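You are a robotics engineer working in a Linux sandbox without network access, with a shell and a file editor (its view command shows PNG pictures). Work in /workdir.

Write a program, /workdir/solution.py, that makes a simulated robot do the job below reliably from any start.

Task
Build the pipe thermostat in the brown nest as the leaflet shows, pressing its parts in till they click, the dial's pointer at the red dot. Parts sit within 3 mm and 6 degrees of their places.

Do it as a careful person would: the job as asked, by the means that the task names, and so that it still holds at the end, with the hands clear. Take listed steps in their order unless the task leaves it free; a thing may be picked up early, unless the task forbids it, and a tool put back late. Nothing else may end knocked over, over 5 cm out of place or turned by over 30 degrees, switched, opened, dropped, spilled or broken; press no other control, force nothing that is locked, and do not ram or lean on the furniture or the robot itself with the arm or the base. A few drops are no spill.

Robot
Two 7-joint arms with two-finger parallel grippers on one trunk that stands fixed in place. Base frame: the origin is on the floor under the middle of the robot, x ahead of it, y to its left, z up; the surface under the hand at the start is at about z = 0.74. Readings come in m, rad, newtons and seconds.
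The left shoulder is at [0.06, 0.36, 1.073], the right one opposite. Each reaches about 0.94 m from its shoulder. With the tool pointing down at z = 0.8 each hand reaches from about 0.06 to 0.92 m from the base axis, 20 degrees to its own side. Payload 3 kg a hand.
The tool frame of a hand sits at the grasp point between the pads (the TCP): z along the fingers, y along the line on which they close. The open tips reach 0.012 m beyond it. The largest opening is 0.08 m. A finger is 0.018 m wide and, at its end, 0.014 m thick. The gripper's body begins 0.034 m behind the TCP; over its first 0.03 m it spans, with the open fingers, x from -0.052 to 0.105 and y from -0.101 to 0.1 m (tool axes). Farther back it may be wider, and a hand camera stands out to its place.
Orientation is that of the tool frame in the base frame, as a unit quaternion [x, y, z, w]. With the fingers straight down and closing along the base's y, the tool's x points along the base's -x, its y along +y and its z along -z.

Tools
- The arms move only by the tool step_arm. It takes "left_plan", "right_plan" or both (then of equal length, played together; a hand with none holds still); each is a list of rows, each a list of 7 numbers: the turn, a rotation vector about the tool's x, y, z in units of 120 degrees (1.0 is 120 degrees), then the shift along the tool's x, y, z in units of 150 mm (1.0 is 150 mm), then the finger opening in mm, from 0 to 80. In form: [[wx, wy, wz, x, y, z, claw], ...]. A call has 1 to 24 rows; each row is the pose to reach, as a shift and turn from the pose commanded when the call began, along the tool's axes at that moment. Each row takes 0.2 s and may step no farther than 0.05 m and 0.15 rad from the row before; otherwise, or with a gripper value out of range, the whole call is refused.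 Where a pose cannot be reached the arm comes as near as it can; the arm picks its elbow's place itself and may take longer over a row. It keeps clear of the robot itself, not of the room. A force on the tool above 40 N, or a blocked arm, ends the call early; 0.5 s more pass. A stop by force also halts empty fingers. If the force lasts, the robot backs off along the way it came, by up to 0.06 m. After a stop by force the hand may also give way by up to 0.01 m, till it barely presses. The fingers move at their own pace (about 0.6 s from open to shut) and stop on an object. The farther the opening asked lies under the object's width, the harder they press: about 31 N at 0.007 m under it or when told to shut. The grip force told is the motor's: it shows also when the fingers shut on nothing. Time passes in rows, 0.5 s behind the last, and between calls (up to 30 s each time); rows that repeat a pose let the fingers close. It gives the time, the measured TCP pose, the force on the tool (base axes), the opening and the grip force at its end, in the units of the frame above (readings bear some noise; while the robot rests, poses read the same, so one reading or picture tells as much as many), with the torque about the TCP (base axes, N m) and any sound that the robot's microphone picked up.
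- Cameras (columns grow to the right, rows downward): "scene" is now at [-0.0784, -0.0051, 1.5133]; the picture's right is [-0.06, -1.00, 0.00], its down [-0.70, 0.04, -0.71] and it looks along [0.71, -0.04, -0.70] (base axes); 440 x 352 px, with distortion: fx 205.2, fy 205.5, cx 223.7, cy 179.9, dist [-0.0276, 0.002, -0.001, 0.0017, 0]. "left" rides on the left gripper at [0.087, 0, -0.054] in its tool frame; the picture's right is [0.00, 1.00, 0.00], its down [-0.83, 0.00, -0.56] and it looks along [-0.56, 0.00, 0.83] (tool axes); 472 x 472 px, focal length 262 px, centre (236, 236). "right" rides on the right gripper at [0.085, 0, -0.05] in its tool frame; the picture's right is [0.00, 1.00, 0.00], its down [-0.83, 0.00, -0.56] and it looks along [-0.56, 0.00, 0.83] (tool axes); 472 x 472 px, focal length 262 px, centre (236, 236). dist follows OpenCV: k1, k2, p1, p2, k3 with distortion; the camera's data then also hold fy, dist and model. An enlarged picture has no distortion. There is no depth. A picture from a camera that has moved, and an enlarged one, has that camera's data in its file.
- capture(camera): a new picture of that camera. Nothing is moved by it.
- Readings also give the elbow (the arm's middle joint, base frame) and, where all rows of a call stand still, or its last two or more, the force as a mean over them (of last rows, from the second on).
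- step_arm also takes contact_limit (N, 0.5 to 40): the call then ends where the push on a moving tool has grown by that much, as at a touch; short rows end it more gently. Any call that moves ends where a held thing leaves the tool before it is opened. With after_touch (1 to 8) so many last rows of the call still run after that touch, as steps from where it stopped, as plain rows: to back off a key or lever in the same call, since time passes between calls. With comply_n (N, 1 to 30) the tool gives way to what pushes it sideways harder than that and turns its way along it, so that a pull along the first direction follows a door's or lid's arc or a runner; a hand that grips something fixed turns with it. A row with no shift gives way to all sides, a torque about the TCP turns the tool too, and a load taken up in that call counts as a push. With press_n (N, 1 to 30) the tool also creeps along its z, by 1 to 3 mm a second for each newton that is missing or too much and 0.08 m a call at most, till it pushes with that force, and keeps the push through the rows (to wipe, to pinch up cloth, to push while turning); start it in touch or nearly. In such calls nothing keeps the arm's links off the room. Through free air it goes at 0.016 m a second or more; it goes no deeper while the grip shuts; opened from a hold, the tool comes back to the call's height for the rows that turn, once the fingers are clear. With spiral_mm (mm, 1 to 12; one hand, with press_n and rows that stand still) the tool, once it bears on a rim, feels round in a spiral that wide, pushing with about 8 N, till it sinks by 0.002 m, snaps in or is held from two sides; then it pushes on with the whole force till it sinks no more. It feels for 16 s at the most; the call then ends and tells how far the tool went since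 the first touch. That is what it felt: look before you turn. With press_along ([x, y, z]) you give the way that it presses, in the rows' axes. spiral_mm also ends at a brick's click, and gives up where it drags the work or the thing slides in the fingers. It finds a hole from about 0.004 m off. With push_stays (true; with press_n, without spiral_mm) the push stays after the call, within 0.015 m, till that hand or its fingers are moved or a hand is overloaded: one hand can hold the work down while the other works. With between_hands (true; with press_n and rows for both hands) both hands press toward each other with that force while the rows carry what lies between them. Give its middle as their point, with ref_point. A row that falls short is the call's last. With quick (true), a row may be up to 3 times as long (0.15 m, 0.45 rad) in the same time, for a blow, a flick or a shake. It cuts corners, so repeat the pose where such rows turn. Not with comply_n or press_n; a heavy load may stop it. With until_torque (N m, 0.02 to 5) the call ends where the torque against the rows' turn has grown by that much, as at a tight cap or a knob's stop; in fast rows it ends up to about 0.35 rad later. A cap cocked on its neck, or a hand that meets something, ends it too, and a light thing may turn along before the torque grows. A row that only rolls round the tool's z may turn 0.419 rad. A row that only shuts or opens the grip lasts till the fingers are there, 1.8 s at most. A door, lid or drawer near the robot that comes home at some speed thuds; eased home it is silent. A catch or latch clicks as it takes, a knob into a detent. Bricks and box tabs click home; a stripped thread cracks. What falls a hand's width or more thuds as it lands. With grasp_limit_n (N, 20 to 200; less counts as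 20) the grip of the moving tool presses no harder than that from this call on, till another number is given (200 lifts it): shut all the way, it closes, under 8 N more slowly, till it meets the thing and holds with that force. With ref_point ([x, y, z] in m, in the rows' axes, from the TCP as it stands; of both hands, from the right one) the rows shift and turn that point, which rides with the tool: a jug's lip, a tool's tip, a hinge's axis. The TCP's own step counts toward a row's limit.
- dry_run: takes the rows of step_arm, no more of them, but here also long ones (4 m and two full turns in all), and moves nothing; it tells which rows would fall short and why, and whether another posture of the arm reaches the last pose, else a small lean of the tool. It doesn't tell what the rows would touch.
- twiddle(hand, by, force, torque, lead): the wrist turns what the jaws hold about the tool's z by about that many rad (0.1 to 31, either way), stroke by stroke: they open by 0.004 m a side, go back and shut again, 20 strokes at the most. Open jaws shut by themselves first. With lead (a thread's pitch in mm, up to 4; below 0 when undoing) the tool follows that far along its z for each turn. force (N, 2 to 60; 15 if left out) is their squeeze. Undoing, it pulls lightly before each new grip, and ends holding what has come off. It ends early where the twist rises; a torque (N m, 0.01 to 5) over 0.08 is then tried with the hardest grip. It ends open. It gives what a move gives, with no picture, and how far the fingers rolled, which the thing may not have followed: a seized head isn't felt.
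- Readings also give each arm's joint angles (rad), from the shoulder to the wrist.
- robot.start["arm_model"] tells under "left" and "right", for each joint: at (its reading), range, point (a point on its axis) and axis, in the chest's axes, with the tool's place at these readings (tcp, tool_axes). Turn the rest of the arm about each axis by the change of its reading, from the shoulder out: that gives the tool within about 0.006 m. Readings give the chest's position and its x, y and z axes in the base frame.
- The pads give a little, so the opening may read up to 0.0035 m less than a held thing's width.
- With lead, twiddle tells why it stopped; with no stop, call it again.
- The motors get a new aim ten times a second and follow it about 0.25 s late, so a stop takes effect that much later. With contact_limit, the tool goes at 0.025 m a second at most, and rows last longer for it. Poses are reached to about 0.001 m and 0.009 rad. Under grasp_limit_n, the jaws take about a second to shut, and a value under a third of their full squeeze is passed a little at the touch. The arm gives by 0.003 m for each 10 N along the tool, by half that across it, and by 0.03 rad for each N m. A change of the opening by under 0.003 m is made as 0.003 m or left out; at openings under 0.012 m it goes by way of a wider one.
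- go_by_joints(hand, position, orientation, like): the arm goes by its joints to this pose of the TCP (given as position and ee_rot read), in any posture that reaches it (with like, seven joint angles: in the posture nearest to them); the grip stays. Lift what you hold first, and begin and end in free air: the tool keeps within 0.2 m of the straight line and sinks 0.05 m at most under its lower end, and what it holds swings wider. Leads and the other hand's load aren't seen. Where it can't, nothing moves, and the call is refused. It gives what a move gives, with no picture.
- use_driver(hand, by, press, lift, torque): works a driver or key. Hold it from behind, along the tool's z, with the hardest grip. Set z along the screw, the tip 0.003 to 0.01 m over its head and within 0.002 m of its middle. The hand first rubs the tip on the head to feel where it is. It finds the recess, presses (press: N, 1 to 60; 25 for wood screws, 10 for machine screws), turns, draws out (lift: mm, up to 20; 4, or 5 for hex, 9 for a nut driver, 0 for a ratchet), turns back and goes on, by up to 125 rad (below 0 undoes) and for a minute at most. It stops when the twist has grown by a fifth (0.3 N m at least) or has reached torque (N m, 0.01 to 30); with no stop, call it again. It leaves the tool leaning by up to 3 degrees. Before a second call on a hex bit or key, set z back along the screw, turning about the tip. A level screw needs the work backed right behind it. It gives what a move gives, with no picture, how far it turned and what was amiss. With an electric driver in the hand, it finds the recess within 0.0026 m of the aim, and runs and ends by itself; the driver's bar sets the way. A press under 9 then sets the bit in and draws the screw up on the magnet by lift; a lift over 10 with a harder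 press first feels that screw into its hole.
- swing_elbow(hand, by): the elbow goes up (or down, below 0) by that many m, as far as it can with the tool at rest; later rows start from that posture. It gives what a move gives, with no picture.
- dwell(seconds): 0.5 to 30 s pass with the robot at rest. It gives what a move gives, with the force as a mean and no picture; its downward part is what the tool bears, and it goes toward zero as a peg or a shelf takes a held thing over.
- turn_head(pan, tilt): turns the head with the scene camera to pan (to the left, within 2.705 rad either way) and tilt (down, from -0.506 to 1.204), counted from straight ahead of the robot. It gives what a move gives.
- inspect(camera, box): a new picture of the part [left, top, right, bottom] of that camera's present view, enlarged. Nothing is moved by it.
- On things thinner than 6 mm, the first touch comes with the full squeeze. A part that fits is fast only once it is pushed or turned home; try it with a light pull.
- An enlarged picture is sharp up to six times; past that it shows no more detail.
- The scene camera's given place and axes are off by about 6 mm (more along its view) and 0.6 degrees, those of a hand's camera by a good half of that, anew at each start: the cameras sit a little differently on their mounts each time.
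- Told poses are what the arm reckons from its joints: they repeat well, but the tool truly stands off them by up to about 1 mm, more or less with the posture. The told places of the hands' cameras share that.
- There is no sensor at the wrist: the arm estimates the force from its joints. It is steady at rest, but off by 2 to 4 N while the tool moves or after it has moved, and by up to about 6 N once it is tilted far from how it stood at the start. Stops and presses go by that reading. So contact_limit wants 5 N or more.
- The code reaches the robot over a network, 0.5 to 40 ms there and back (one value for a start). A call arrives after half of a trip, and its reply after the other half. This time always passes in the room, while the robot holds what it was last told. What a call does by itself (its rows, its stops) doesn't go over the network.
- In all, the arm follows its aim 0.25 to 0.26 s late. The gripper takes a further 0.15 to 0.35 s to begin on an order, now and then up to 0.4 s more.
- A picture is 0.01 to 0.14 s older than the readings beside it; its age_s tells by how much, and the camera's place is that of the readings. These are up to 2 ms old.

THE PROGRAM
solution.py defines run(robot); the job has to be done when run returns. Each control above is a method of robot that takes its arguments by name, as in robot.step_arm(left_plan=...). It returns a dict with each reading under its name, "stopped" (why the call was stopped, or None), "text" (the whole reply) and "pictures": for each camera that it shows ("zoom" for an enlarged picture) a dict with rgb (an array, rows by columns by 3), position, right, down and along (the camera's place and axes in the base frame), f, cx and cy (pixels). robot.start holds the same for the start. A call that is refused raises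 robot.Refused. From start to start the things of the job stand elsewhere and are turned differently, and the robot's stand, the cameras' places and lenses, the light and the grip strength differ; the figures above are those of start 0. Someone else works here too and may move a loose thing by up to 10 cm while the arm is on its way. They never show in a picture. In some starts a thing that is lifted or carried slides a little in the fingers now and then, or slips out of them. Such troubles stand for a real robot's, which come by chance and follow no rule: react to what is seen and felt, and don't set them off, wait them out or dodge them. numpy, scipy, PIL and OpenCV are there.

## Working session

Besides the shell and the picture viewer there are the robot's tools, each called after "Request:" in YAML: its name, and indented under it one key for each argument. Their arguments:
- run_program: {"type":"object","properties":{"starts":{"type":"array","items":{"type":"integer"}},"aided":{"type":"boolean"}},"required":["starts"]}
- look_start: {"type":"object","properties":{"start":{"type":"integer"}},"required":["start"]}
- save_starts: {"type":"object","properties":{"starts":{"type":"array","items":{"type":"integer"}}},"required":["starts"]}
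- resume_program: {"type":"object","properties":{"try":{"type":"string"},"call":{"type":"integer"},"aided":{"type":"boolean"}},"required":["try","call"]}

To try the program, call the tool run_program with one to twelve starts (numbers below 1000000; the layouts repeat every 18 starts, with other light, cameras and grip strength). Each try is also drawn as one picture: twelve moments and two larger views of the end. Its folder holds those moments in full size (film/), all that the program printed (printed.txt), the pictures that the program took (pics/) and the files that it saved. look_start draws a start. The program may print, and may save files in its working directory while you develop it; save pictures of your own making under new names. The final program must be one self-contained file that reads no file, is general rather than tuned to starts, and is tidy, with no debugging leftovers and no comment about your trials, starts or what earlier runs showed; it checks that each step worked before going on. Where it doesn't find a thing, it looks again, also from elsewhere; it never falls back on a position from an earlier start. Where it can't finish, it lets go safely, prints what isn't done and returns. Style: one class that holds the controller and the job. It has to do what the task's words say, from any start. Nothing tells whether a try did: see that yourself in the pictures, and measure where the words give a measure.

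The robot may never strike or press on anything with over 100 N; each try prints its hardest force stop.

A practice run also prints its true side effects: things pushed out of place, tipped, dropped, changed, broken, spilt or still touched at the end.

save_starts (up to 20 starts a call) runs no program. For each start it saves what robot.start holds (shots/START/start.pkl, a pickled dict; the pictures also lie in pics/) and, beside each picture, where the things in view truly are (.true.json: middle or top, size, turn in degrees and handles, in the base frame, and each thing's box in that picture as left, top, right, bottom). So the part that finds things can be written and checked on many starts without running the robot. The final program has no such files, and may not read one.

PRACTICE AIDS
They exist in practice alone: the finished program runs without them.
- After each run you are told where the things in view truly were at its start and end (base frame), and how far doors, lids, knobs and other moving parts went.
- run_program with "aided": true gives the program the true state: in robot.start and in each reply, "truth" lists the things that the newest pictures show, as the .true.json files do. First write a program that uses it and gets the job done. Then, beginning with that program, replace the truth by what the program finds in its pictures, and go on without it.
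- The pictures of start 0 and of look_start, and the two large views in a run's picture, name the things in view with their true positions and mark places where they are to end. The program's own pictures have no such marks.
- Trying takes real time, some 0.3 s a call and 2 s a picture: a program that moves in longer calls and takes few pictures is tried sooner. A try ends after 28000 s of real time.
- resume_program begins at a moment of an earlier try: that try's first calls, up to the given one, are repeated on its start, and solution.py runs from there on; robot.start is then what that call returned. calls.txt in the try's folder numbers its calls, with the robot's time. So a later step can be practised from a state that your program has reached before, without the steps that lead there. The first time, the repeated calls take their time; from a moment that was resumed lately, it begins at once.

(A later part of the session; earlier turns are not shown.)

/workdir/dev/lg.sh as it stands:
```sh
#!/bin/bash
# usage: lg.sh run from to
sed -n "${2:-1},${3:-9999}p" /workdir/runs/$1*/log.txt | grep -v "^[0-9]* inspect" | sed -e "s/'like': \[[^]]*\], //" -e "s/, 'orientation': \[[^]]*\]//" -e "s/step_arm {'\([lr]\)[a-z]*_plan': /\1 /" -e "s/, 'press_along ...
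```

View /workdir/runs/021_start36/film.png

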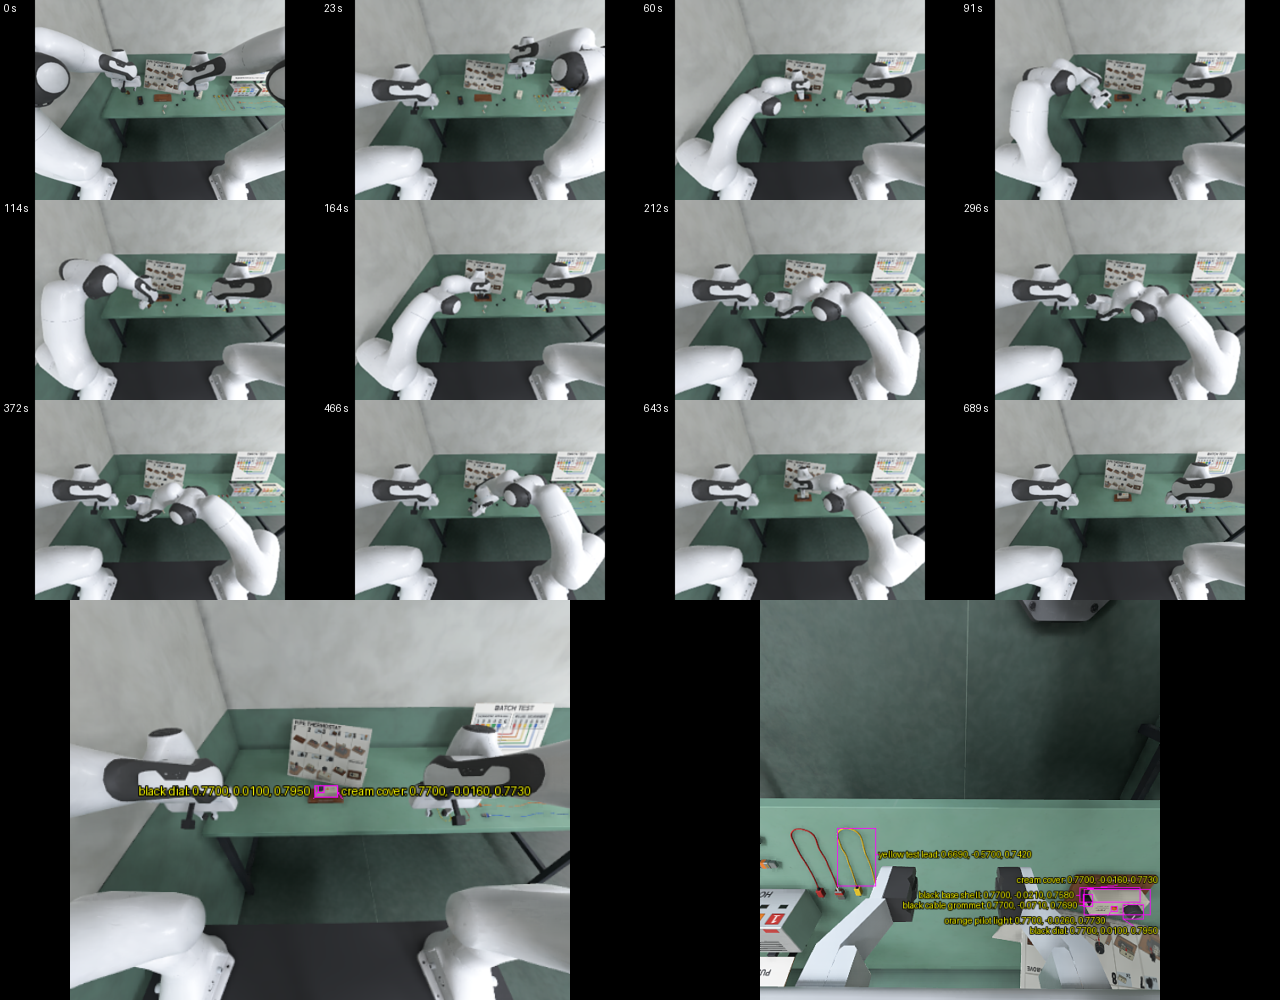

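```bash
cd /workdir && W=170 dev/lg.sh 021_start36 | sed -n '/plan terminal/,$p' | sed -n 1,42p; grep -h REFUSED -B3 -A3 runs/021_start37/log.txt | cut -c1-230 | grep -v inspect
```

```text
## plan terminal block right w30 tilt -35 yaw 65 bench {}
109 l go [0.4, 0.36, 1.0]} -> t176.3 [400, 360, 999.8] F[0.2, 0.1, 1.1] w46.2 g0 
110 r 5 [0, 0, 0, 0, 0, 0, 36.0]} -> t178.2 [399.6, -360.1, 1000.3] F[-0.2, 0.2, -0.4] w36.1 g0 
111 r go [0.638, -0.042, 0.811]} -> t181.5 [638.9, -42.2, 811.1] F[-1.1, -1.7, 0.8] w36.1 g0 
## fit112_29 look_again terminal block s1.00 n400 [-1.19, 0.26, 0.21, 0.03, -0.01, 0.2]
113 r 3 [-0.1, 0, -0.2, 8.7, 1.2, 12.0, 36.0]} -> t182.8 [637.9, -41.8, 796.4] F[0.2, -1.9, 0.4] w36.1 g0 
114 r 9 [0, 0, 0, 20.1, 0, 28.7, 36.0], contact_limit: 8} -> t185.1 [636.7, -41.4, 761.5] F[-1.2, -1.1, 1.3] w36.1 g0 
115 r 5 [0, 0, 0, 0, 0, 0, 0.0]} -> t187.1 [636.8, -41.5, 761.5] F[-1.2, -0.9, 1.0] w29.1 g34 
116 r 7 [0, 0, 0, -28.7, 0, -40.9, 0.0]} -> t189.0 [637.0, -41.9, 811.6] F[-1.4, -2.4, -0.6] w29.1 g33 
## fit117_30 refit_load terminal block s0.98 n223 [0.04, -0.01, -0.74, 0.07, -2.58, -0.1]
## dest [0.633 0.2   0.749]
118 r go [0.629, 0.1, 0.812]} -> t192.4 [629.3, 100.2, 812.2] F[0.3, -2.0, 0.6] w29.1 g34 
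119 r go [0.614, 0.2, 0.811]} -> t195.4 [614.9, 200.4, 811.1] F[-0.2, -0.1, -0.5] w29.1 g34 
## fit120_31 refit_load terminal block s0.94 n218 [0.04, 0, -0.31, 0.05, -1.23, -0.03]
121 r 11 [0, 1.2, 0, 22.2, -0.1, 35.8, 0.0], contact_limit: 8} -> t198.3 [614.4, 200.2, 768.8] F[0.7, 0.3, 0.0] w29.1 g34 
122 r 5 [0, 0, 0, 4.7, 0, 7.7, 0.0], contact_limit: 6} -> t200.2 [614.4, 200.6, 762.6] F[0.1, 0.3, -0.3] w29.1 g34 stopped in row 5 (right hand): the force on the tool ch
123 r 2 [0, 0.1, -0.2, 1.0, -0.6, 2.5, 0.0], contact_limit: 6} -> t201.5 [615.5, 199.8, 763.0] F[-0.1, -0.5, 0.0] w29.1 g34 stopped in row 2 (right hand): the force on th
124 r go [0.616, 0.2, 0.763]} -> t202.2 [615.4, 200, 763.1] F[0.4, 0.2, 0.0] w29.1 g34 
125 r 5 [0, 0, 0, 0, 0, 0, 36.0]} -> t204.2 [615.4, 200, 763.1] F[0.2, 0, -0.1] w36.1 g0 
126 r 7 [0, 0, 0, -25.7, 0.2, -42.9, 36.0]} -> t206.1 [615.3, 200, 813.1] F[-0.3, -0.3, -0.4] w36.1 g0 
## plan terminal block right w30 tilt -35 yaw -0 bench {}
127 r go [0.613, 0.2, 0.811]} -> t211.9 [613.5, 200.5, 810.9] F[0.2, 0.1, -0.1] w36.1 g0 
## fit128_32 look_again terminal block s1.00 n400 [0.9, 0.09, 0.43, 0, -0.05, -0.49]
129 r 3 [0.3, 0, 0.4, 7.6, 0.2, 12.4, 36.0]} -> t213.2 [614.1, 200.4, 796.6] F[0.1, 1.0, -0.6] w36.1 g0 
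130 r 9 [0, 0, 0, 20.1, 0, 28.7, 36.0], contact_limit: 8} -> t215.5 [614.0, 200, 762.3] F[0.5, 0.3, 0.2] w36.1 g0 
131 r 5 [0, 0, 0, 0, 0, 0, 0.0]} -> t217.4 [614.1, 200.5, 762.4] F[1.6, 0.4, 2.6] w29.1 g34 
132 r 7 [0, 0, 0, -28.7, 0, -40.9, 0.0]} -> t219.4 [614.4, 199.9, 811.5] F[0.7, 0.2, -0.6] w29.1 g33 
## fit133_33 refit_load terminal block s0.96 n215 [-0.11, -0.05, -0.08, 0.04, -3.72, -0.05]
## dest [0.633 0.2   0.749]
134 r go [0.614, 0.2, 0.812]} -> t220.7 [613.9, 200.1, 811.7] F[0, 0.5, -0.1] w29.1 g33 
## fit135_34 refit_load terminal block s0.95 n221 [0.17, 0, -0.17, 0.05, -0.22, -0.01]
136 r 11 [0, 0.2, 0, 21.6, -0.1, 36.1, 0.0], contact_limit: 8} -> t223.6 [614.3, 200, 769.3] F[0.2, -0.3, 0.0] w29.1 g34 
137 r 5 [0, 0, 0, 4.6, 0, 7.7, 0.0], contact_limit: 6} -> t225.5 [614.5, 200.1, 763.5] F[1.1, 0.3, 0.7] w29.1 g34 stopped in row 5 (right hand): the force on the tool cha
138 r 2 [-0.2, -0.1, 0, 1.5, -0.1, 2.4, 0.0], contact_limit: 6} -> t226.7 [614.2, 200.2, 763.4] F[0.3, 0.2, 0.2] w29.1 g34 stopped in row 2 (right hand): the force on the
139 r go [0.614, 0.2, 0.763]} -> t227.5 [614.4, 200, 763.4] F[0.3, 0.3, 0.4] w29.1 g34 
140 r 5 [0, 0, 0, 0, 0, 0, 36.0]} -> t229.2 [614.4, 200, 763.4] F[0.7, 0.1, 0.3] w36.1 g0 
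141 r 7 [0, 0, 0, -25.9, 0.1, -42.8, 36.0]} -> t231.2 [614.2, 199.9, 812.7] F[0.5, 0, -0.3] w36.1 g0 
## plan terminal block right w30 tilt -35 yaw -0 bench {}
142 r go [0.613, 0.2, 0.811]} -> t237.1 [613.2, 199.9, 811.2] F[-0.1, 0.3, 0.1] w36.1 g0 
## fit143_35 look_again terminal block s1.00 n400 [0.57, 0.44, 0.4, 0.01, -0.05, 0.11]
144 r 3 [-0.1, 0, -0.1, 7.9, 0.4, 12.3, 36.0]} -> t238.3 [614.0, 200.6, 797.2] F[-1.0, -1.0, -0.4] w36.1 g0 
145 r 9 [0, 0, 0, 20.1, 0, 28.7, 36.0], contact_limit: 8} -> t240.7 [613.9, 200.2, 762.1] F[0.8, 0.1, -0.4] w36.1 g0 
## fit285_85 refit_load dial s1.00 n145 [0.15, -0.03, 0.14, -0.01, 0.09, -0.08]
## dest seat
286 go_by_joints {'hand': 'right', 'position': [0.784, -0.054, 0.814], 'like': [0.396, 1.147, 0.016, 0.909, -0.041, 1.1, -0.582], 'orientation': [-0.481, 0.877, -0.01, -0.008]} -> t474.3 [783.8, -54.8, 814.1] F[0.9, -0.8, -0.5] w3
287 go_by_joints {'hand': 'right', 'position': [0.767, 0.111, 0.854], 'like': [0.643, 1.223, 0.0, 0.757, -0.431, 0.929, -2.016], 'orientation': [0.968, -0.127, 0.215, 0.029]} REFUSED it found no way there; nothing moved
287 go_by_joints {'hand': 'right', 'position': [0.784, -0.054, 0.844], 'like': [0.404, 1.093, 0.0, 0.928, -0.025, 1.134, -0.588], 'orientation': [-0.481, 0.877, -0.01, -0.008]} -> t475.1 [783.6, -54.7, 843.2] F[3.4, -0.5, -0.9] w3
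288 go_by_joints {'hand': 'right', 'position': [0.767, 0.111, 0.884], 'like': [0.645, 1.166, 0.0, 0.785, -0.423, 0.955, -2.03], 'orientation': [0.968, -0.127, 0.215, 0.029]} REFUSED it found no way there; nothing moved
288 go_by_joints {'hand': 'right', 'position': [0.747, -0.07, 0.874], 'like': [0.404, 0.852, 0.0, 1.287, -0.026, 1.016, -0.585], 'orientation': [-0.481, 0.877, -0.01, -0.008]} -> t476.5 [746.8, -70.3, 873.7] F[0.9, 0.2, 0.8] w30.1
289 go_by_joints {'hand': 'right', 'position': [0.733, 0.089, 0.884], 'like': [0.637, 0.935, 0.0, 1.2, -0.489, 0.788, -1.933], 'orientation': [0.968, -0.127, 0.215, 0.029]} -> t479.0 [733.5, 89.6, 884.6] F[2.3, 0.9, 1.7] w30.1 g37
290 go_by_joints {'hand': 'right', 'position': [0.767, 0.111, 0.854], 'like': [0.643, 1.223, 0.0, 0.757, -0.431, 0.929, -2.016], 'orientation': [0.968, -0.127, 0.215, 0.029]} -> t480.4 [766.0, 111.4, 854.8] F[2.5, -1.0, -1.4] w30.
```

```bash
cd /workdir; wc -l src/*.py; cat src/a_geom.py src/a_parts.py src/b_init.py
```

```text
  250 src/a_geom.py
  155 src/a_parts.py
   45 src/b_init.py
  138 src/c_vision.py
  137 src/d_arm.py
   89 src/e_world.py
  143 src/f_survey.py
  128 src/g_plan.py
  234 src/h_job.py
 1319 total
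"""Builds the pipe thermostat in its nest.

Every part is known by its shape.  The hand cameras fit these shapes to what they see, a planner
picks grips that the arms can reach, and each part is pressed home and checked before the next.
Lengths are in metres, except in the shapes and grips, which are given in millimetres.
"""
from types import SimpleNamespace as Record

import cv2
import numpy as np
from scipy.spatial.transform import Rotation

MM = 0.001
DEG = np.pi / 180
X, Y, Z = np.eye(3)
HANDS = ("left", "right")
SIDES = (-1, 1)
TABLE_Z = 0.74
MAP_CORNER, MAP_SIZE = np.array([0.2, -0.8]), (1100, 1600)  # the map of the bench has cells of 1 mm
UNSEEN, BEHIND, CLUTTER, BARE = range(4)  # what the pictures tell of a cell
COLOURS = {"table": (110, 150, 130), "black": (42, 43, 47), "white": (195, 198, 192), "brown": (88, 62, 50),
           "nest": (140, 88, 62), "orange": (200, 112, 52), "brass": (150, 132, 50), "red": (180, 60, 60),
           "steel": (135, 145, 148)}


# ---------------------------------------------------------------------------------- poses

def pose(shift=(0, 0, 0), turn=(0, 0, 0)):
    """The 4 x 4 pose with this shift and this rotation vector or matrix."""
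    result = np.eye(4)
    turn = np.array(turn, float)
    result[:3, :3] = turn if turn.ndim == 2 else Rotation.from_rotvec(turn).as_matrix()
    result[:3, 3] = shift
    return result


def inverse(t):
    return pose(-t[:3, :3].T @ t[:3, 3], t[:3, :3].T)


def moved(t, points):
    return np.asarray(points) @ t[:3, :3].T + t[:3, 3]


def carried(poses, points):
    """The points as each of many poses carries them."""
    return points @ poses[:, :3, :3].transpose(0, 2, 1) + poses[:, None, :3, 3]


def raised(t, height):
    return pose(Z * height) @ t


def twist(t):
    """Shift and rotation vector of a pose, as six numbers."""
    return np.r_[t[:3, 3], Rotation.from_matrix(t[:3, :3]).as_rotvec()]


def unit(vectors):
    return vectors / (np.linalg.norm(vectors, axis=-1, keepdims=True) + 1e-12)


# --------------------------------------------------------------------------------- shapes

def loft(rings, colour, rounding=0.0):
    """A convex body through rings of corners: its corners, face planes and edges."""
    rings = np.array(rings, float) * MM
    count, size = rings.shape[:2]
    corners = rings.reshape(-1, 3)
    index = np.arange(count * size).reshape(count, size)
    faces = [index[0], index[-1]] + [index[[k, k, k + 1, k + 1], [i, (i + 1) % size, (i + 1) % size, i]]
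                                     for k in range(count - 1) for i in range(size)]
    planes, sides = [], {}
    for face in faces:
        ring = corners[face] - corners[face].mean(0)
        normal = np.cross(ring, np.roll(ring, -1, 0)).sum(0)
        normal /= np.linalg.norm(normal) * np.sign(normal @ (corners[face].mean(0) - corners.mean(0)))
        planes.append(np.r_[normal, -normal @ corners[face].mean(0)])
        for a, b in zip(face, np.roll(face, -1)):
            sides.setdefault((min(a, b), max(a, b)), []).append(normal)
    edges = [(corners[a], corners[b], *normals) for (a, b), normals in sides.items()]
    return Record(corners=corners, planes=np.array(planes), edges=edges, colour=colour, under=None,
                  rounding=rounding * MM)


def decal(outline, normal, colour, under):
    """A flat patch of one colour on a face of another."""
    corners = np.array(outline, float) * MM
    edges = [(a, b, normal, unit(np.cross(b - a, normal)) * np.sign(np.cross(b - a, normal) @ (a - corners.mean(0))))
             for a, b in zip(corners, np.roll(corners, -1, 0))]
    return Record(corners=corners, planes=None, edges=edges, colour=colour, under=under, rounding=0.0)


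def screen(body):
    """A body that hides things, but whose own edges are not looked for."""
    body.edges = []
    return body


def rectangle(a0, a1, b0, b1, level, axis=2, radius=0.0):
    """Outline across an axis; a and b are the other two axes in their order."""
    outline = np.array([(a1, b1), (a0, b1), (a0, b0), (a1, b0)], float)
    if radius:
        angles = (np.arange(4)[:, None] + np.linspace(0, 1, 4)) * np.pi / 2
        centres = outline - radius * np.sign(outline - outline.mean(0))
        outline = (centres[:, None] + radius * np.stack([np.cos(angles), np.sin(angles)], -1)).reshape(-1, 2)
    return np.insert(outline, axis, level, axis=1)


def circle(a, b, radius, level, axis=2, sides=24):
    angles = np.arange(sides) * 2 * np.pi / sides
    return np.insert(np.c_[a + radius * np.cos(angles), b + radius * np.sin(angles)], axis, level, axis=1)


def box(x0, x1, y0, y1, z0, z1, colour, rounding=0.0, radius=0.0):
    return loft([rectangle(x0, x1, y0, y1, z, 2, radius) for z in (z0, z1)], colour, rounding)


def lathe(profile, colour, a=0.0, b=0.0, axis=2):
    return loft([circle(a, b, radius, level, axis) for radius, level in profile], colour)


def rail(axis, start, end, profile, colour):
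    """A bar along x or y with a cross-section of (sideways, height) corners."""
    return loft([np.insert(np.array(profile, float), axis, level, axis=1) for level in (start, end)], colour)


def fence(x, half_x, half_y, thick, z0, z1, bevel, colour, gap=0.0, outward=False):
    """Four bevelled walls round a pocket; the wall at +x may have a gap."""
    def section(inner, side):
        inside, outside = inner, inner + side * thick
        if outward:
            inside, outside, side = outside, inside, -side
        return [(inside, z0), (outside, z0), (outside, z1), (inside + side * bevel, z1), (inside, z1 - bevel)]

    wide = half_y + thick
    ends = [(-wide, -gap), (gap, wide)] if gap else [(-wide, wide)]
    return ([rail(0, x - half_x, x + half_x, section(side * half_y, side), colour) for side in SIDES]
            + [rail(1, -wide, wide, section(x - half_x, -1), colour)]
            + [rail(1, a, b, section(x + half_x, 1), colour) for a, b in ends])


def depth_in(body, points):
    """How deep each point lies in a convex body; below zero outside it."""
    return -(points @ body.planes[:, :3].T + body.planes[:, 3]).max(-1)


def shape(pieces, spacing, backdrop="table"):
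    """Joins bodies and decals into one shape with sample points along the edges that lie bare."""
    names = list(COLOURS)
    bodies = [piece for piece in pieces if piece.planes is not None]
    table = []
    for piece in pieces:
        rows = []
        for a, b, first, second in piece.edges:
            count = max(1, int(np.linalg.norm(b - a) / (spacing * MM) + 0.41))
            tail = [*unit(b - a), *first, *second, piece.rounding, names.index(piece.colour),
                    names.index(piece.under) if piece.under else -1]
            rows += [[*(a + (b - a) * (k + 0.5) / count), *tail] for k in range(count)]
        rows = np.reshape(rows, (-1, 15))
        for body in bodies:
            if piece.under is None and body is not piece and body.colour == piece.colour:
                for out, back in ((slice(6, 9), slice(9, 12)), (slice(9, 12), slice(6, 9))):
                    aside = unit(rows[:, back] - rows[:, out] * (rows[:, out] * rows[:, back]).sum(1, keepdims=True))
                    rows = rows[depth_in(body, rows[:, :3] + 0.02 * MM * (rows[:, out] - 4 * aside)) < 0]
        table.append(rows)
    rows = np.vstack(table)
    corners = np.vstack([body.corners for body in bodies])
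    return Record(points=rows[:, :3], along=rows[:, 3:6], first=rows[:, 6:9], second=rows[:, 9:12],
                  rounding=rows[:, 12], colour=rows[:, 13].astype(int), under=rows[:, 14].astype(int),
                  bodies=bodies, planes=np.vstack([body.planes for body in bodies]),
                  starts=np.cumsum([0] + [len(body.planes) for body in bodies[:-1]]),
                  body_colours=np.array([names.index(body.colour) for body in bodies]),
                  backdrop=names.index(backdrop), corners=corners, low=corners.min(0), high=corners.max(0),
                  middle=(corners.min(0) + corners.max(0)) / 2,
                  radius=np.linalg.norm(np.ptp(corners, axis=0)) / 2)


def cast(things, eye, targets):
    """Distance from the eye to the first body on the ray through each target, and that body's colour."""
    rays = unit(targets - eye)
    depth, colour = np.full(len(rays), np.inf), np.zeros(len(rays), int)
    for form, place in things:
        near = np.flatnonzero(np.linalg.norm(np.cross(rays, moved(place, form.middle) - eye), axis=1) < form.radius)
        offset = (moved(inverse(place), eye) @ form.planes[:, :3].T + form.planes[:, 3])[None]
        slope = rays[near] @ place[:3, :3] @ form.planes[:, :3].T
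        slope[np.abs(slope) < 1e-9] = 1e-9
        crossing = -offset / slope
        enter = np.maximum.reduceat(np.where(slope < 0, crossing, -np.inf), form.starts, axis=1)
        leave = np.minimum.reduceat(np.where(slope > 0, crossing, np.inf), form.starts, axis=1)
        enter[(enter > leave) | (enter < 0)] = np.inf
        nearer = enter.min(1) < depth[near]
        depth[near[nearer]], colour[near[nearer]] = enter.min(1)[nearer], form.body_colours[enter.argmin(1)][nearer]
    return depth, colour


def project(view, points):
    local = moved(inverse(view.pose), points)
    return view.centre + view.f * local[..., :2] / np.maximum(local[..., 2:], 1e-3)


def on_level(view, pixels, z):
    """Where the rays through these pixels meet the level z."""
    rays = np.insert((np.asarray(pixels, float) - view.centre) / view.f, 2, 1.0, axis=-1) @ view.pose[:3, :3].T
    return view.pose[:3, 3] + rays * (z - view.pose[2, 3]) / np.minimum(rays[..., 2:], -1e-3)


def silhouette(things, view, margin=0):
    """The pixels that these things cover in a view."""
    mask = np.zeros(view.rgb.shape[:2], np.uint8)
    for form, place in things:
        for body in form.bodies:
            pixels = np.clip(project(view, moved(place, body.corners)), -2e4, 2e4)
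            cv2.fillConvexPoly(mask, cv2.convexHull(np.round(pixels).astype(np.int32)), 1)
    return widened(mask, margin) > 0


def widened(image, radius):
    return cv2.dilate(image, cv2.getStructuringElement(cv2.MORPH_ELLIPSE, (2 * int(radius) + 1,) * 2))


def map_grid():
    return np.moveaxis(np.mgrid[:MAP_SIZE[0], :MAP_SIZE[1]], 0, -1) * MM + MAP_CORNER


def cells(points):
    """The cells of the bench's map that these points lie over."""
    index = np.clip(((points[..., :2] - MAP_CORNER) / MM + 0.5).astype(np.int32), 0, np.array(MAP_SIZE) - 1)
    return index[..., 0], index[..., 1]


def resting(form, turn, where, yaw):
    """The pose of a shape that lies on the bench, turned so, with its middle over a point."""
    place = pose(turn=Z * yaw) @ pose(turn=turn)
    middle = moved(place, form.middle)
    return pose([where[0] - middle[0], where[1] - middle[1], TABLE_Z - moved(place, form.corners)[:, 2].min()]) @ place


def tones(rgb):
    """Brightness, redness and yellowness on a log scale, so that steps do not depend on the light."""
    r, g, b = np.moveaxis(np.log(np.asarray(rgb, np.float32) + 18), -1, 0)
    return np.stack([(r + g + b) / 3, 2.5 * (r - g), 1.2 * (g - b)], -1)


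def shades(tone):
    """Sorts tones, taken relative to the table's, into table (0), dark (1), light (2) and brown (3)."""
    return np.select([tone[..., 1] < 0.25, tone[..., 1] > 0.9, tone[..., 0] > 0], [0, 3, 2], 1)


TONES = tones(list(COLOURS.values()))


# ------------------------------------------------------------------------------ the things

def nest_shape():
    screws = [decal(circle(81 * a, 45 * b, 3.95, 10.4, sides=12), Z, "steel", "nest") for a in SIDES for b in SIDES]
    return shape([box(-87.7, 87.7, -51.8, 51.8, 0, 10, "nest", 0.8), *screws,
                  *fence(0, 56.4, 26.4, 6.1, 10, 16, 2, "nest", 11)], 2.0)


def leaflet_shape():
    return shape([box(0, 5, -210, 210, z, z + 9.9, "white") for z in np.arange(30) * 9.9], 6.0)


def base_shape():
    def flank(z):
        return np.vstack([rectangle(-56, 56, -26, 26, z, 2, 3.8)[:8], [(-56, 19.7, z), (56, 19.7, z)]])

    return shape([box(-56, 56, -26, 26, 0, 4, "black", radius=3.8), box(55, 66, -10, 10, 0, 9, "black", 0.8),
                  *[loft([flank(z) * (1, side, 1) for z in (4, 9)], "black") for side in SIDES],
                  *[box(49.7 * side, 56 * side, -19.7, 19.7, 4, 9, "black") for side in SIDES],
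                  *fence(0, 49.7, 19.7, 3, 9, 16, 1.2, "black", 7.2, outward=True),
                  *fence(-26, 20.3, 14.3, 2.8, 4, 10, 1.5, "black", 4.4), *fence(32, 9.3, 15.3, 2.8, 4, 10, 1.5, "black"),
                  lathe([(8.9, 4), (8.9, 12)], "black", 10),
                  decal(rectangle(-42.1, -9.9, -10.1, 10.1, 4.1), Z, "orange", "black")], 1.5)


def switch_shape():
    tabs = [decal(rectangle(4.7 * side, 11 * side, 11, 19, 20.2, 0), X, "brass", "brown") for side in SIDES]
    return shape([box(-20, 20, -14, 14, 0, 22, "brown", 1), box(19, 24, -3.9, 3.9, 0, 8, "brown", 0.5), *tabs,
                  lathe([(6, 22), (6, 25.1)], "brass"), lathe([(2.8, 25.1), (2.8, 41), (1.9, 42)], "brass")], 0.8)


def terminal_shape():
    marks = []
    for side in SIDES:
        for y in (-10, 0, 10):
            marks += [decal(rectangle(y - 2.65, y + 2.65, 9.7, 15, 9.05 * side, 0), side * X, "black", "white"),
                      decal(circle(4.6 * side, y, 2.8, 22.3, sides=12), Z, "brass", "white")]
    return shape([box(-9, 9, -15, 15, 0, 22, "white", 0.8), *marks], 0.8)


def pilot_shape():
    return shape([lathe([(4.95, 0), (6.05, 1.1), (6.05, 28)], "white"),
                  lathe([(6.05, 28), (6.05, 34.15), (3.9, 36.6)], "orange")], 0.8)


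def grommet_shape():
    return shape([*[box(2 * side, 5.2 * side, -10, 10, 0, 18.8, "black", 1) for side in SIDES],
                  box(-2, 2, -6.7, 6.7, 0, 17.7, "black"), lathe([(7.85, 5.2), (5.3, 14)], "black", 0, 8.4, 0)], 0.7)


def cover_shape():
    return shape([box(-56, 56, -26, 26, 0, 28, "white", radius=3.8), decal(circle(-26, 0, 4.9, 28), Z, "black", "white"),
                  decal(circle(10, 0, 6.9, 28), Z, "black", "white"),
                  decal(circle(-26, 21, 2.4, 28, sides=12), Z, "red", "white")], 1.5)


def dial_shape():
    return shape([lathe([(15.75, 0), (15.75, 14.05), (14.8, 15.25)], "black"),
                  decal(rectangle(-1.26, 1.26, 1.9, 14.65, 15.35), Z, "white", "black")], 0.7)


def finger_shape(opening):
    """The two grooved pads and the fingers behind them, in the tool's frame."""
    tip = [(4.43 + 4.35 * np.cos(a), 7.37 + 4.35 * np.sin(a)) for a in np.linspace(0, np.pi / 2, 4)]
    outline = [(8.78, -5.8), *tip, *[(-x, z) for x, z in tip[::-1]], (-8.78, -5.8)]

    def ring(corners, y, mirror=1):
        return np.insert(np.array(corners) * (mirror, 1), 1, side * (opening / MM / 2 + y), axis=1)

    def quarters(groove):
        return ([(8.78, 3 + groove), *tip, (groove, 11.72), (groove, 3 + groove)],
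                [(8.78, 3 - groove), (8.78, -5.8), (groove, -5.8), (groove, 3 - groove)])

    def band(z, inner, outer, half):
        return rectangle(-half, half, side * (opening / MM / 2 + inner), side * (opening / MM / 2 + outer), z)

    pieces = []
    for side in SIDES:
        pieces += [loft([ring(face, 0, mirror), ring(foot, 1.54, mirror)], "black")
                   for face, foot in zip(quarters(2.2), quarters(0)) for mirror in SIDES]
        pieces += [loft([ring(outline, 1.54), ring(outline, 9.5)], "black"),
                   screen(loft([ring(outline, 9.5), ring(outline, 14.3)], "steel")),
                   screen(loft([band(-5.8, 8.5, 16, 8.8), band(-24, 17, 28, 10.5)], "black")),
                   screen(loft([band(-24, 8, 28, 10.5), band(-36, 0, 28, 10.5)], "steel"))]
    return shape(pieces, 0.7, backdrop="steel")


def hand_points(width, gap):
    """Points over the hand that opens by a gap on each side of a width: fine on the fingers, coarse on its body."""
    def block(xs, ys, zs):
        return np.stack(np.meshgrid(xs, ys, zs), -1).reshape(-1, 3)

    tip = [(8.8, z) for z in (-6, -3, 0, 3, 6)] + [(8.6, 8.8), (7.5, 10.6), (5.5, 11.8), (3, 12), (1, 12)]
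    finger = [(x * side, y, z) for x, z in tip for side in SIDES for y in np.linspace(0.8, 14.3 + gap, 7)]
    for z, inner, outer in ((-9, 9, 18), (-13, 11, 21), (-18, 13, 24), (-24, 8, 28), (-30, 2, 28)):
        finger += list(block((-10.5, -3.5, 3.5, 10.5), np.linspace(inner, outer + gap, 4), z))
    finger = np.array(finger) + Y * width / 2
    across = np.linspace(-102, 102, 21)
    body = [block((-22, -11, 0, 11, 22), across, -34), block((-29, 29), across, (-50, -70, -95)),
            block((-14, 0, 14), (-102, 102), (-50, -70, -95)), block((-52, -42, -32), (-18, -6, 6, 18), (-45, -60, -90)),
            *[block(x, (-21, -10, 0, 10, 21), z) for x, z in ((94, -48.6), (86, -54), (78, -59), (102, -61), (111, -74),
                                                               (95, -90), (64, -66), (50, -66), (38, -66))]]
    return Record(fine=np.vstack([finger, finger * (1, -1, 1)]) * MM, coarse=np.vstack(body) * MM)


def grips_of(form, holds, gap):
    """All tool poses on a part for its holds: closing axis, width, middle, how far back the pads may sit, a cost."""
    angles = (np.arange(4)[:, None] * 90 + [-35, -30, -25, -20, -10, 0, 10, 20, 25, 30, 35, 45]).ravel() * DEG
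    groups = []
    for axis, width, middle, backs, *extra in holds:
        points, poses, costs = hand_points(width, gap), [], []
        own = np.vstack([points.fine, points.coarse])
        start = unit(np.cross(axis, Z if abs(axis[2]) < 0.5 else X))
        for angle in angles:
            way = Rotation.from_rotvec(axis * angle).apply(start)
            for side in SIDES:
                for back in backs:
                    poses.append(pose((np.array(middle) - way * (back + 3)) * MM,
                                      np.c_[np.cross(side * axis, way), side * axis, way]))
                    costs.append(0.03 * back + sum(extra))
        poses = np.array(poses)
        cloud = carried(poses, own)
        free = np.all([depth_in(body, cloud).max(1) < -0.3 * MM for body in form.bodies], axis=0)
        groups.append(Record(width=width * MM, opening=(width + 2 * gap) * MM, points=points, poses=poses[free],
                             costs=np.array(costs)[free]))
    return groups


def thing(name, form, ups, seat=(0, 0, 0), holds=(), symmetry=1, gap=3):
    """A thing of the job; ups are its own axes that can point up when it lies on the bench."""
    return Record(name=name, form=form, seat=pose(np.array(seat) * MM), grips=grips_of(form, holds, gap),
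                  rests=[Rotation.align_vectors([Z], [up])[0].as_matrix() for up in ups],
                  alike=np.array([pose(turn=Z * 2 * np.pi * k / symmetry) for k in range(symmetry)]),
                  place=None, near=None, support=0.0, home=False)


def part_list():
    """The parts in the leaflet's order, with their seats in the nest's frame."""
    spokes = [np.array([np.cos(a), np.sin(a), 0]) for a in np.arange(12) * 15 * DEG]
    near, deep = range(0, 7, 2), range(2, 13, 2)
    return [
        thing("base shell", base_shape(), [Z], (0, 0, 10), [(Y, 45.4, (0, 0, 18.2), (1.6, 2.3, 3))], gap=6),
        thing("switch", switch_shape(), [Y, Z, -Y, X], (-26, 0, 14),
              [(Y, 28, (0, 0, 12), deep), (X, 40, (0, 0, 14), deep), (X, 44, (2, 0, 6), near, 0.2),
               (Z, 22, (-15.8, 0, 11), near, 0.2), (X, 40, (0, 0, 19.5), (4, 6), 0.8)]),
        thing("terminal block", terminal_shape(), [X, Z, Y, -Z], (32, 0, 14),
              [(Y, 30, (0, 0, 11), deep), (X, 18, (0, 0, 11), range(2, 15, 2)), (Z, 22, (0, 0, 11), deep)], 2),
        thing("pilot light", pilot_shape(), [X, Z], (10, 0, 14),
              [(Y, 12, (0, 0, 22), deep), (Z, 36.6, (0, 0, 18.3), (4, 5, 6, 7))], 24),
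        thing("grommet", grommet_shape(), [Z, X, Y, -Y, -Z], (51.2, 0, 19),
              [(Y, 20, (0, 0, 9.4), deep), (X, 19.2, (4.4, 0, 8.4), near), (Z, 18.8, (0, 0, 9.4), near)]),
        thing("cover", cover_shape(), [Z], (0, 0, 19), [(Y, 52, (0, 0, 16), deep)]),
        thing("dial", dial_shape(), [Z], (-26, 0, 47.5), [(axis, 31.4, (0, 0, 8), (2, 4, 6)) for axis in spokes])]
STRETCHED = 0.6
OUTLOOKS = [("right", 0.69, 0.0, 1.03, 0), ("right", 0.69, -0.3, 1.03, 0), ("left", 0.69, 0.3, 1.03, 0),
            ("left", 0.74, 0.14, 1.04, 0), ("right", 0.74, -0.16, 1.04, 0), ("right", 0.66, -0.42, 1.0, -30),
            ("left", 0.62, 0.0, 0.94, 0), ("left", 0.66, 0.34, 0.98, 20)]
WALL_FROM_NEST = 0.555
FARTHEST = 0.97  # no hand reaches a part farther ahead
HOVER, LOW, ENTRY = 0.05, 0.021, 0.011
BENCH_CARE, SEAT_CARE = 0.3, 3.0  # the cost of a tilted tool
LYING = (0.005, 0.005, 0.001, 0.004, 0.004, 0.2)
HELD = (0.002, 0.0005, 0.001, 0.01, 0.08, 0.015)
SLID = (0.005, 0.0005, 0.005, 0.02, 0.25, 0.03)
FIXED = (0.002, 0.002, 0.001, 0.004, 0.004, 0.02)
NESTED = (0.0004, 0.0004, 0.0001, 0.001, 0.001, 0.004)
SEATED = (0.001, 0.001, 0.001, 0.02, 0.02, 0.1)


def upright(yaw=0.0, tilt=0.0):
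    """A tool pointing down; at yaw 0 its camera is on the robot's side, and a tilt raises the camera."""
    return pose(turn=Z * yaw) @ pose(turn=Y * (np.pi + tilt))


class ThermostatBuilder:
    def __init__(self, robot):
        self.robot = robot
        self.state = dict(robot.start)
        self.aim = {hand: self.tool(hand) for hand in HANDS}
        self.opening = {hand: 0.08 for hand in HANDS}
        self.shoulder = {hand: np.array(robot.start["arm_model"][hand]["point"][0][:2]) for hand in HANDS}
        self.lens = {}
        for hand in HANDS:
            picture = robot.start["pictures"][hand]
            axes = Rotation.from_matrix(np.c_[picture["right"], picture["down"], picture["along"]]).as_matrix()
            self.lens[hand] = Record(on_tool=inverse(self.tool(hand)) @ pose(picture["position"], axes), f=picture["f"],
                                     centre=np.array([picture["cx"], picture["cy"]]) - 0.5, size=len(picture["rgb"]))

        self.nest = thing("nest", nest_shape(), [Z])
        self.leaflet = thing("leaflet", leaflet_shape(), [np.array([-np.sin(27 * DEG), 0, np.cos(27 * DEG)])])
        self.parts = part_list()
        self.frame = None  # the pose of what is being built; it has a little play in the nest
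        self.front = None
        self.ground = np.full(MAP_SIZE, UNSEEN, np.uint8)
        self.clutter_height = 0.03
        self.load = None
        self.clicked = False
        self.chart()
```

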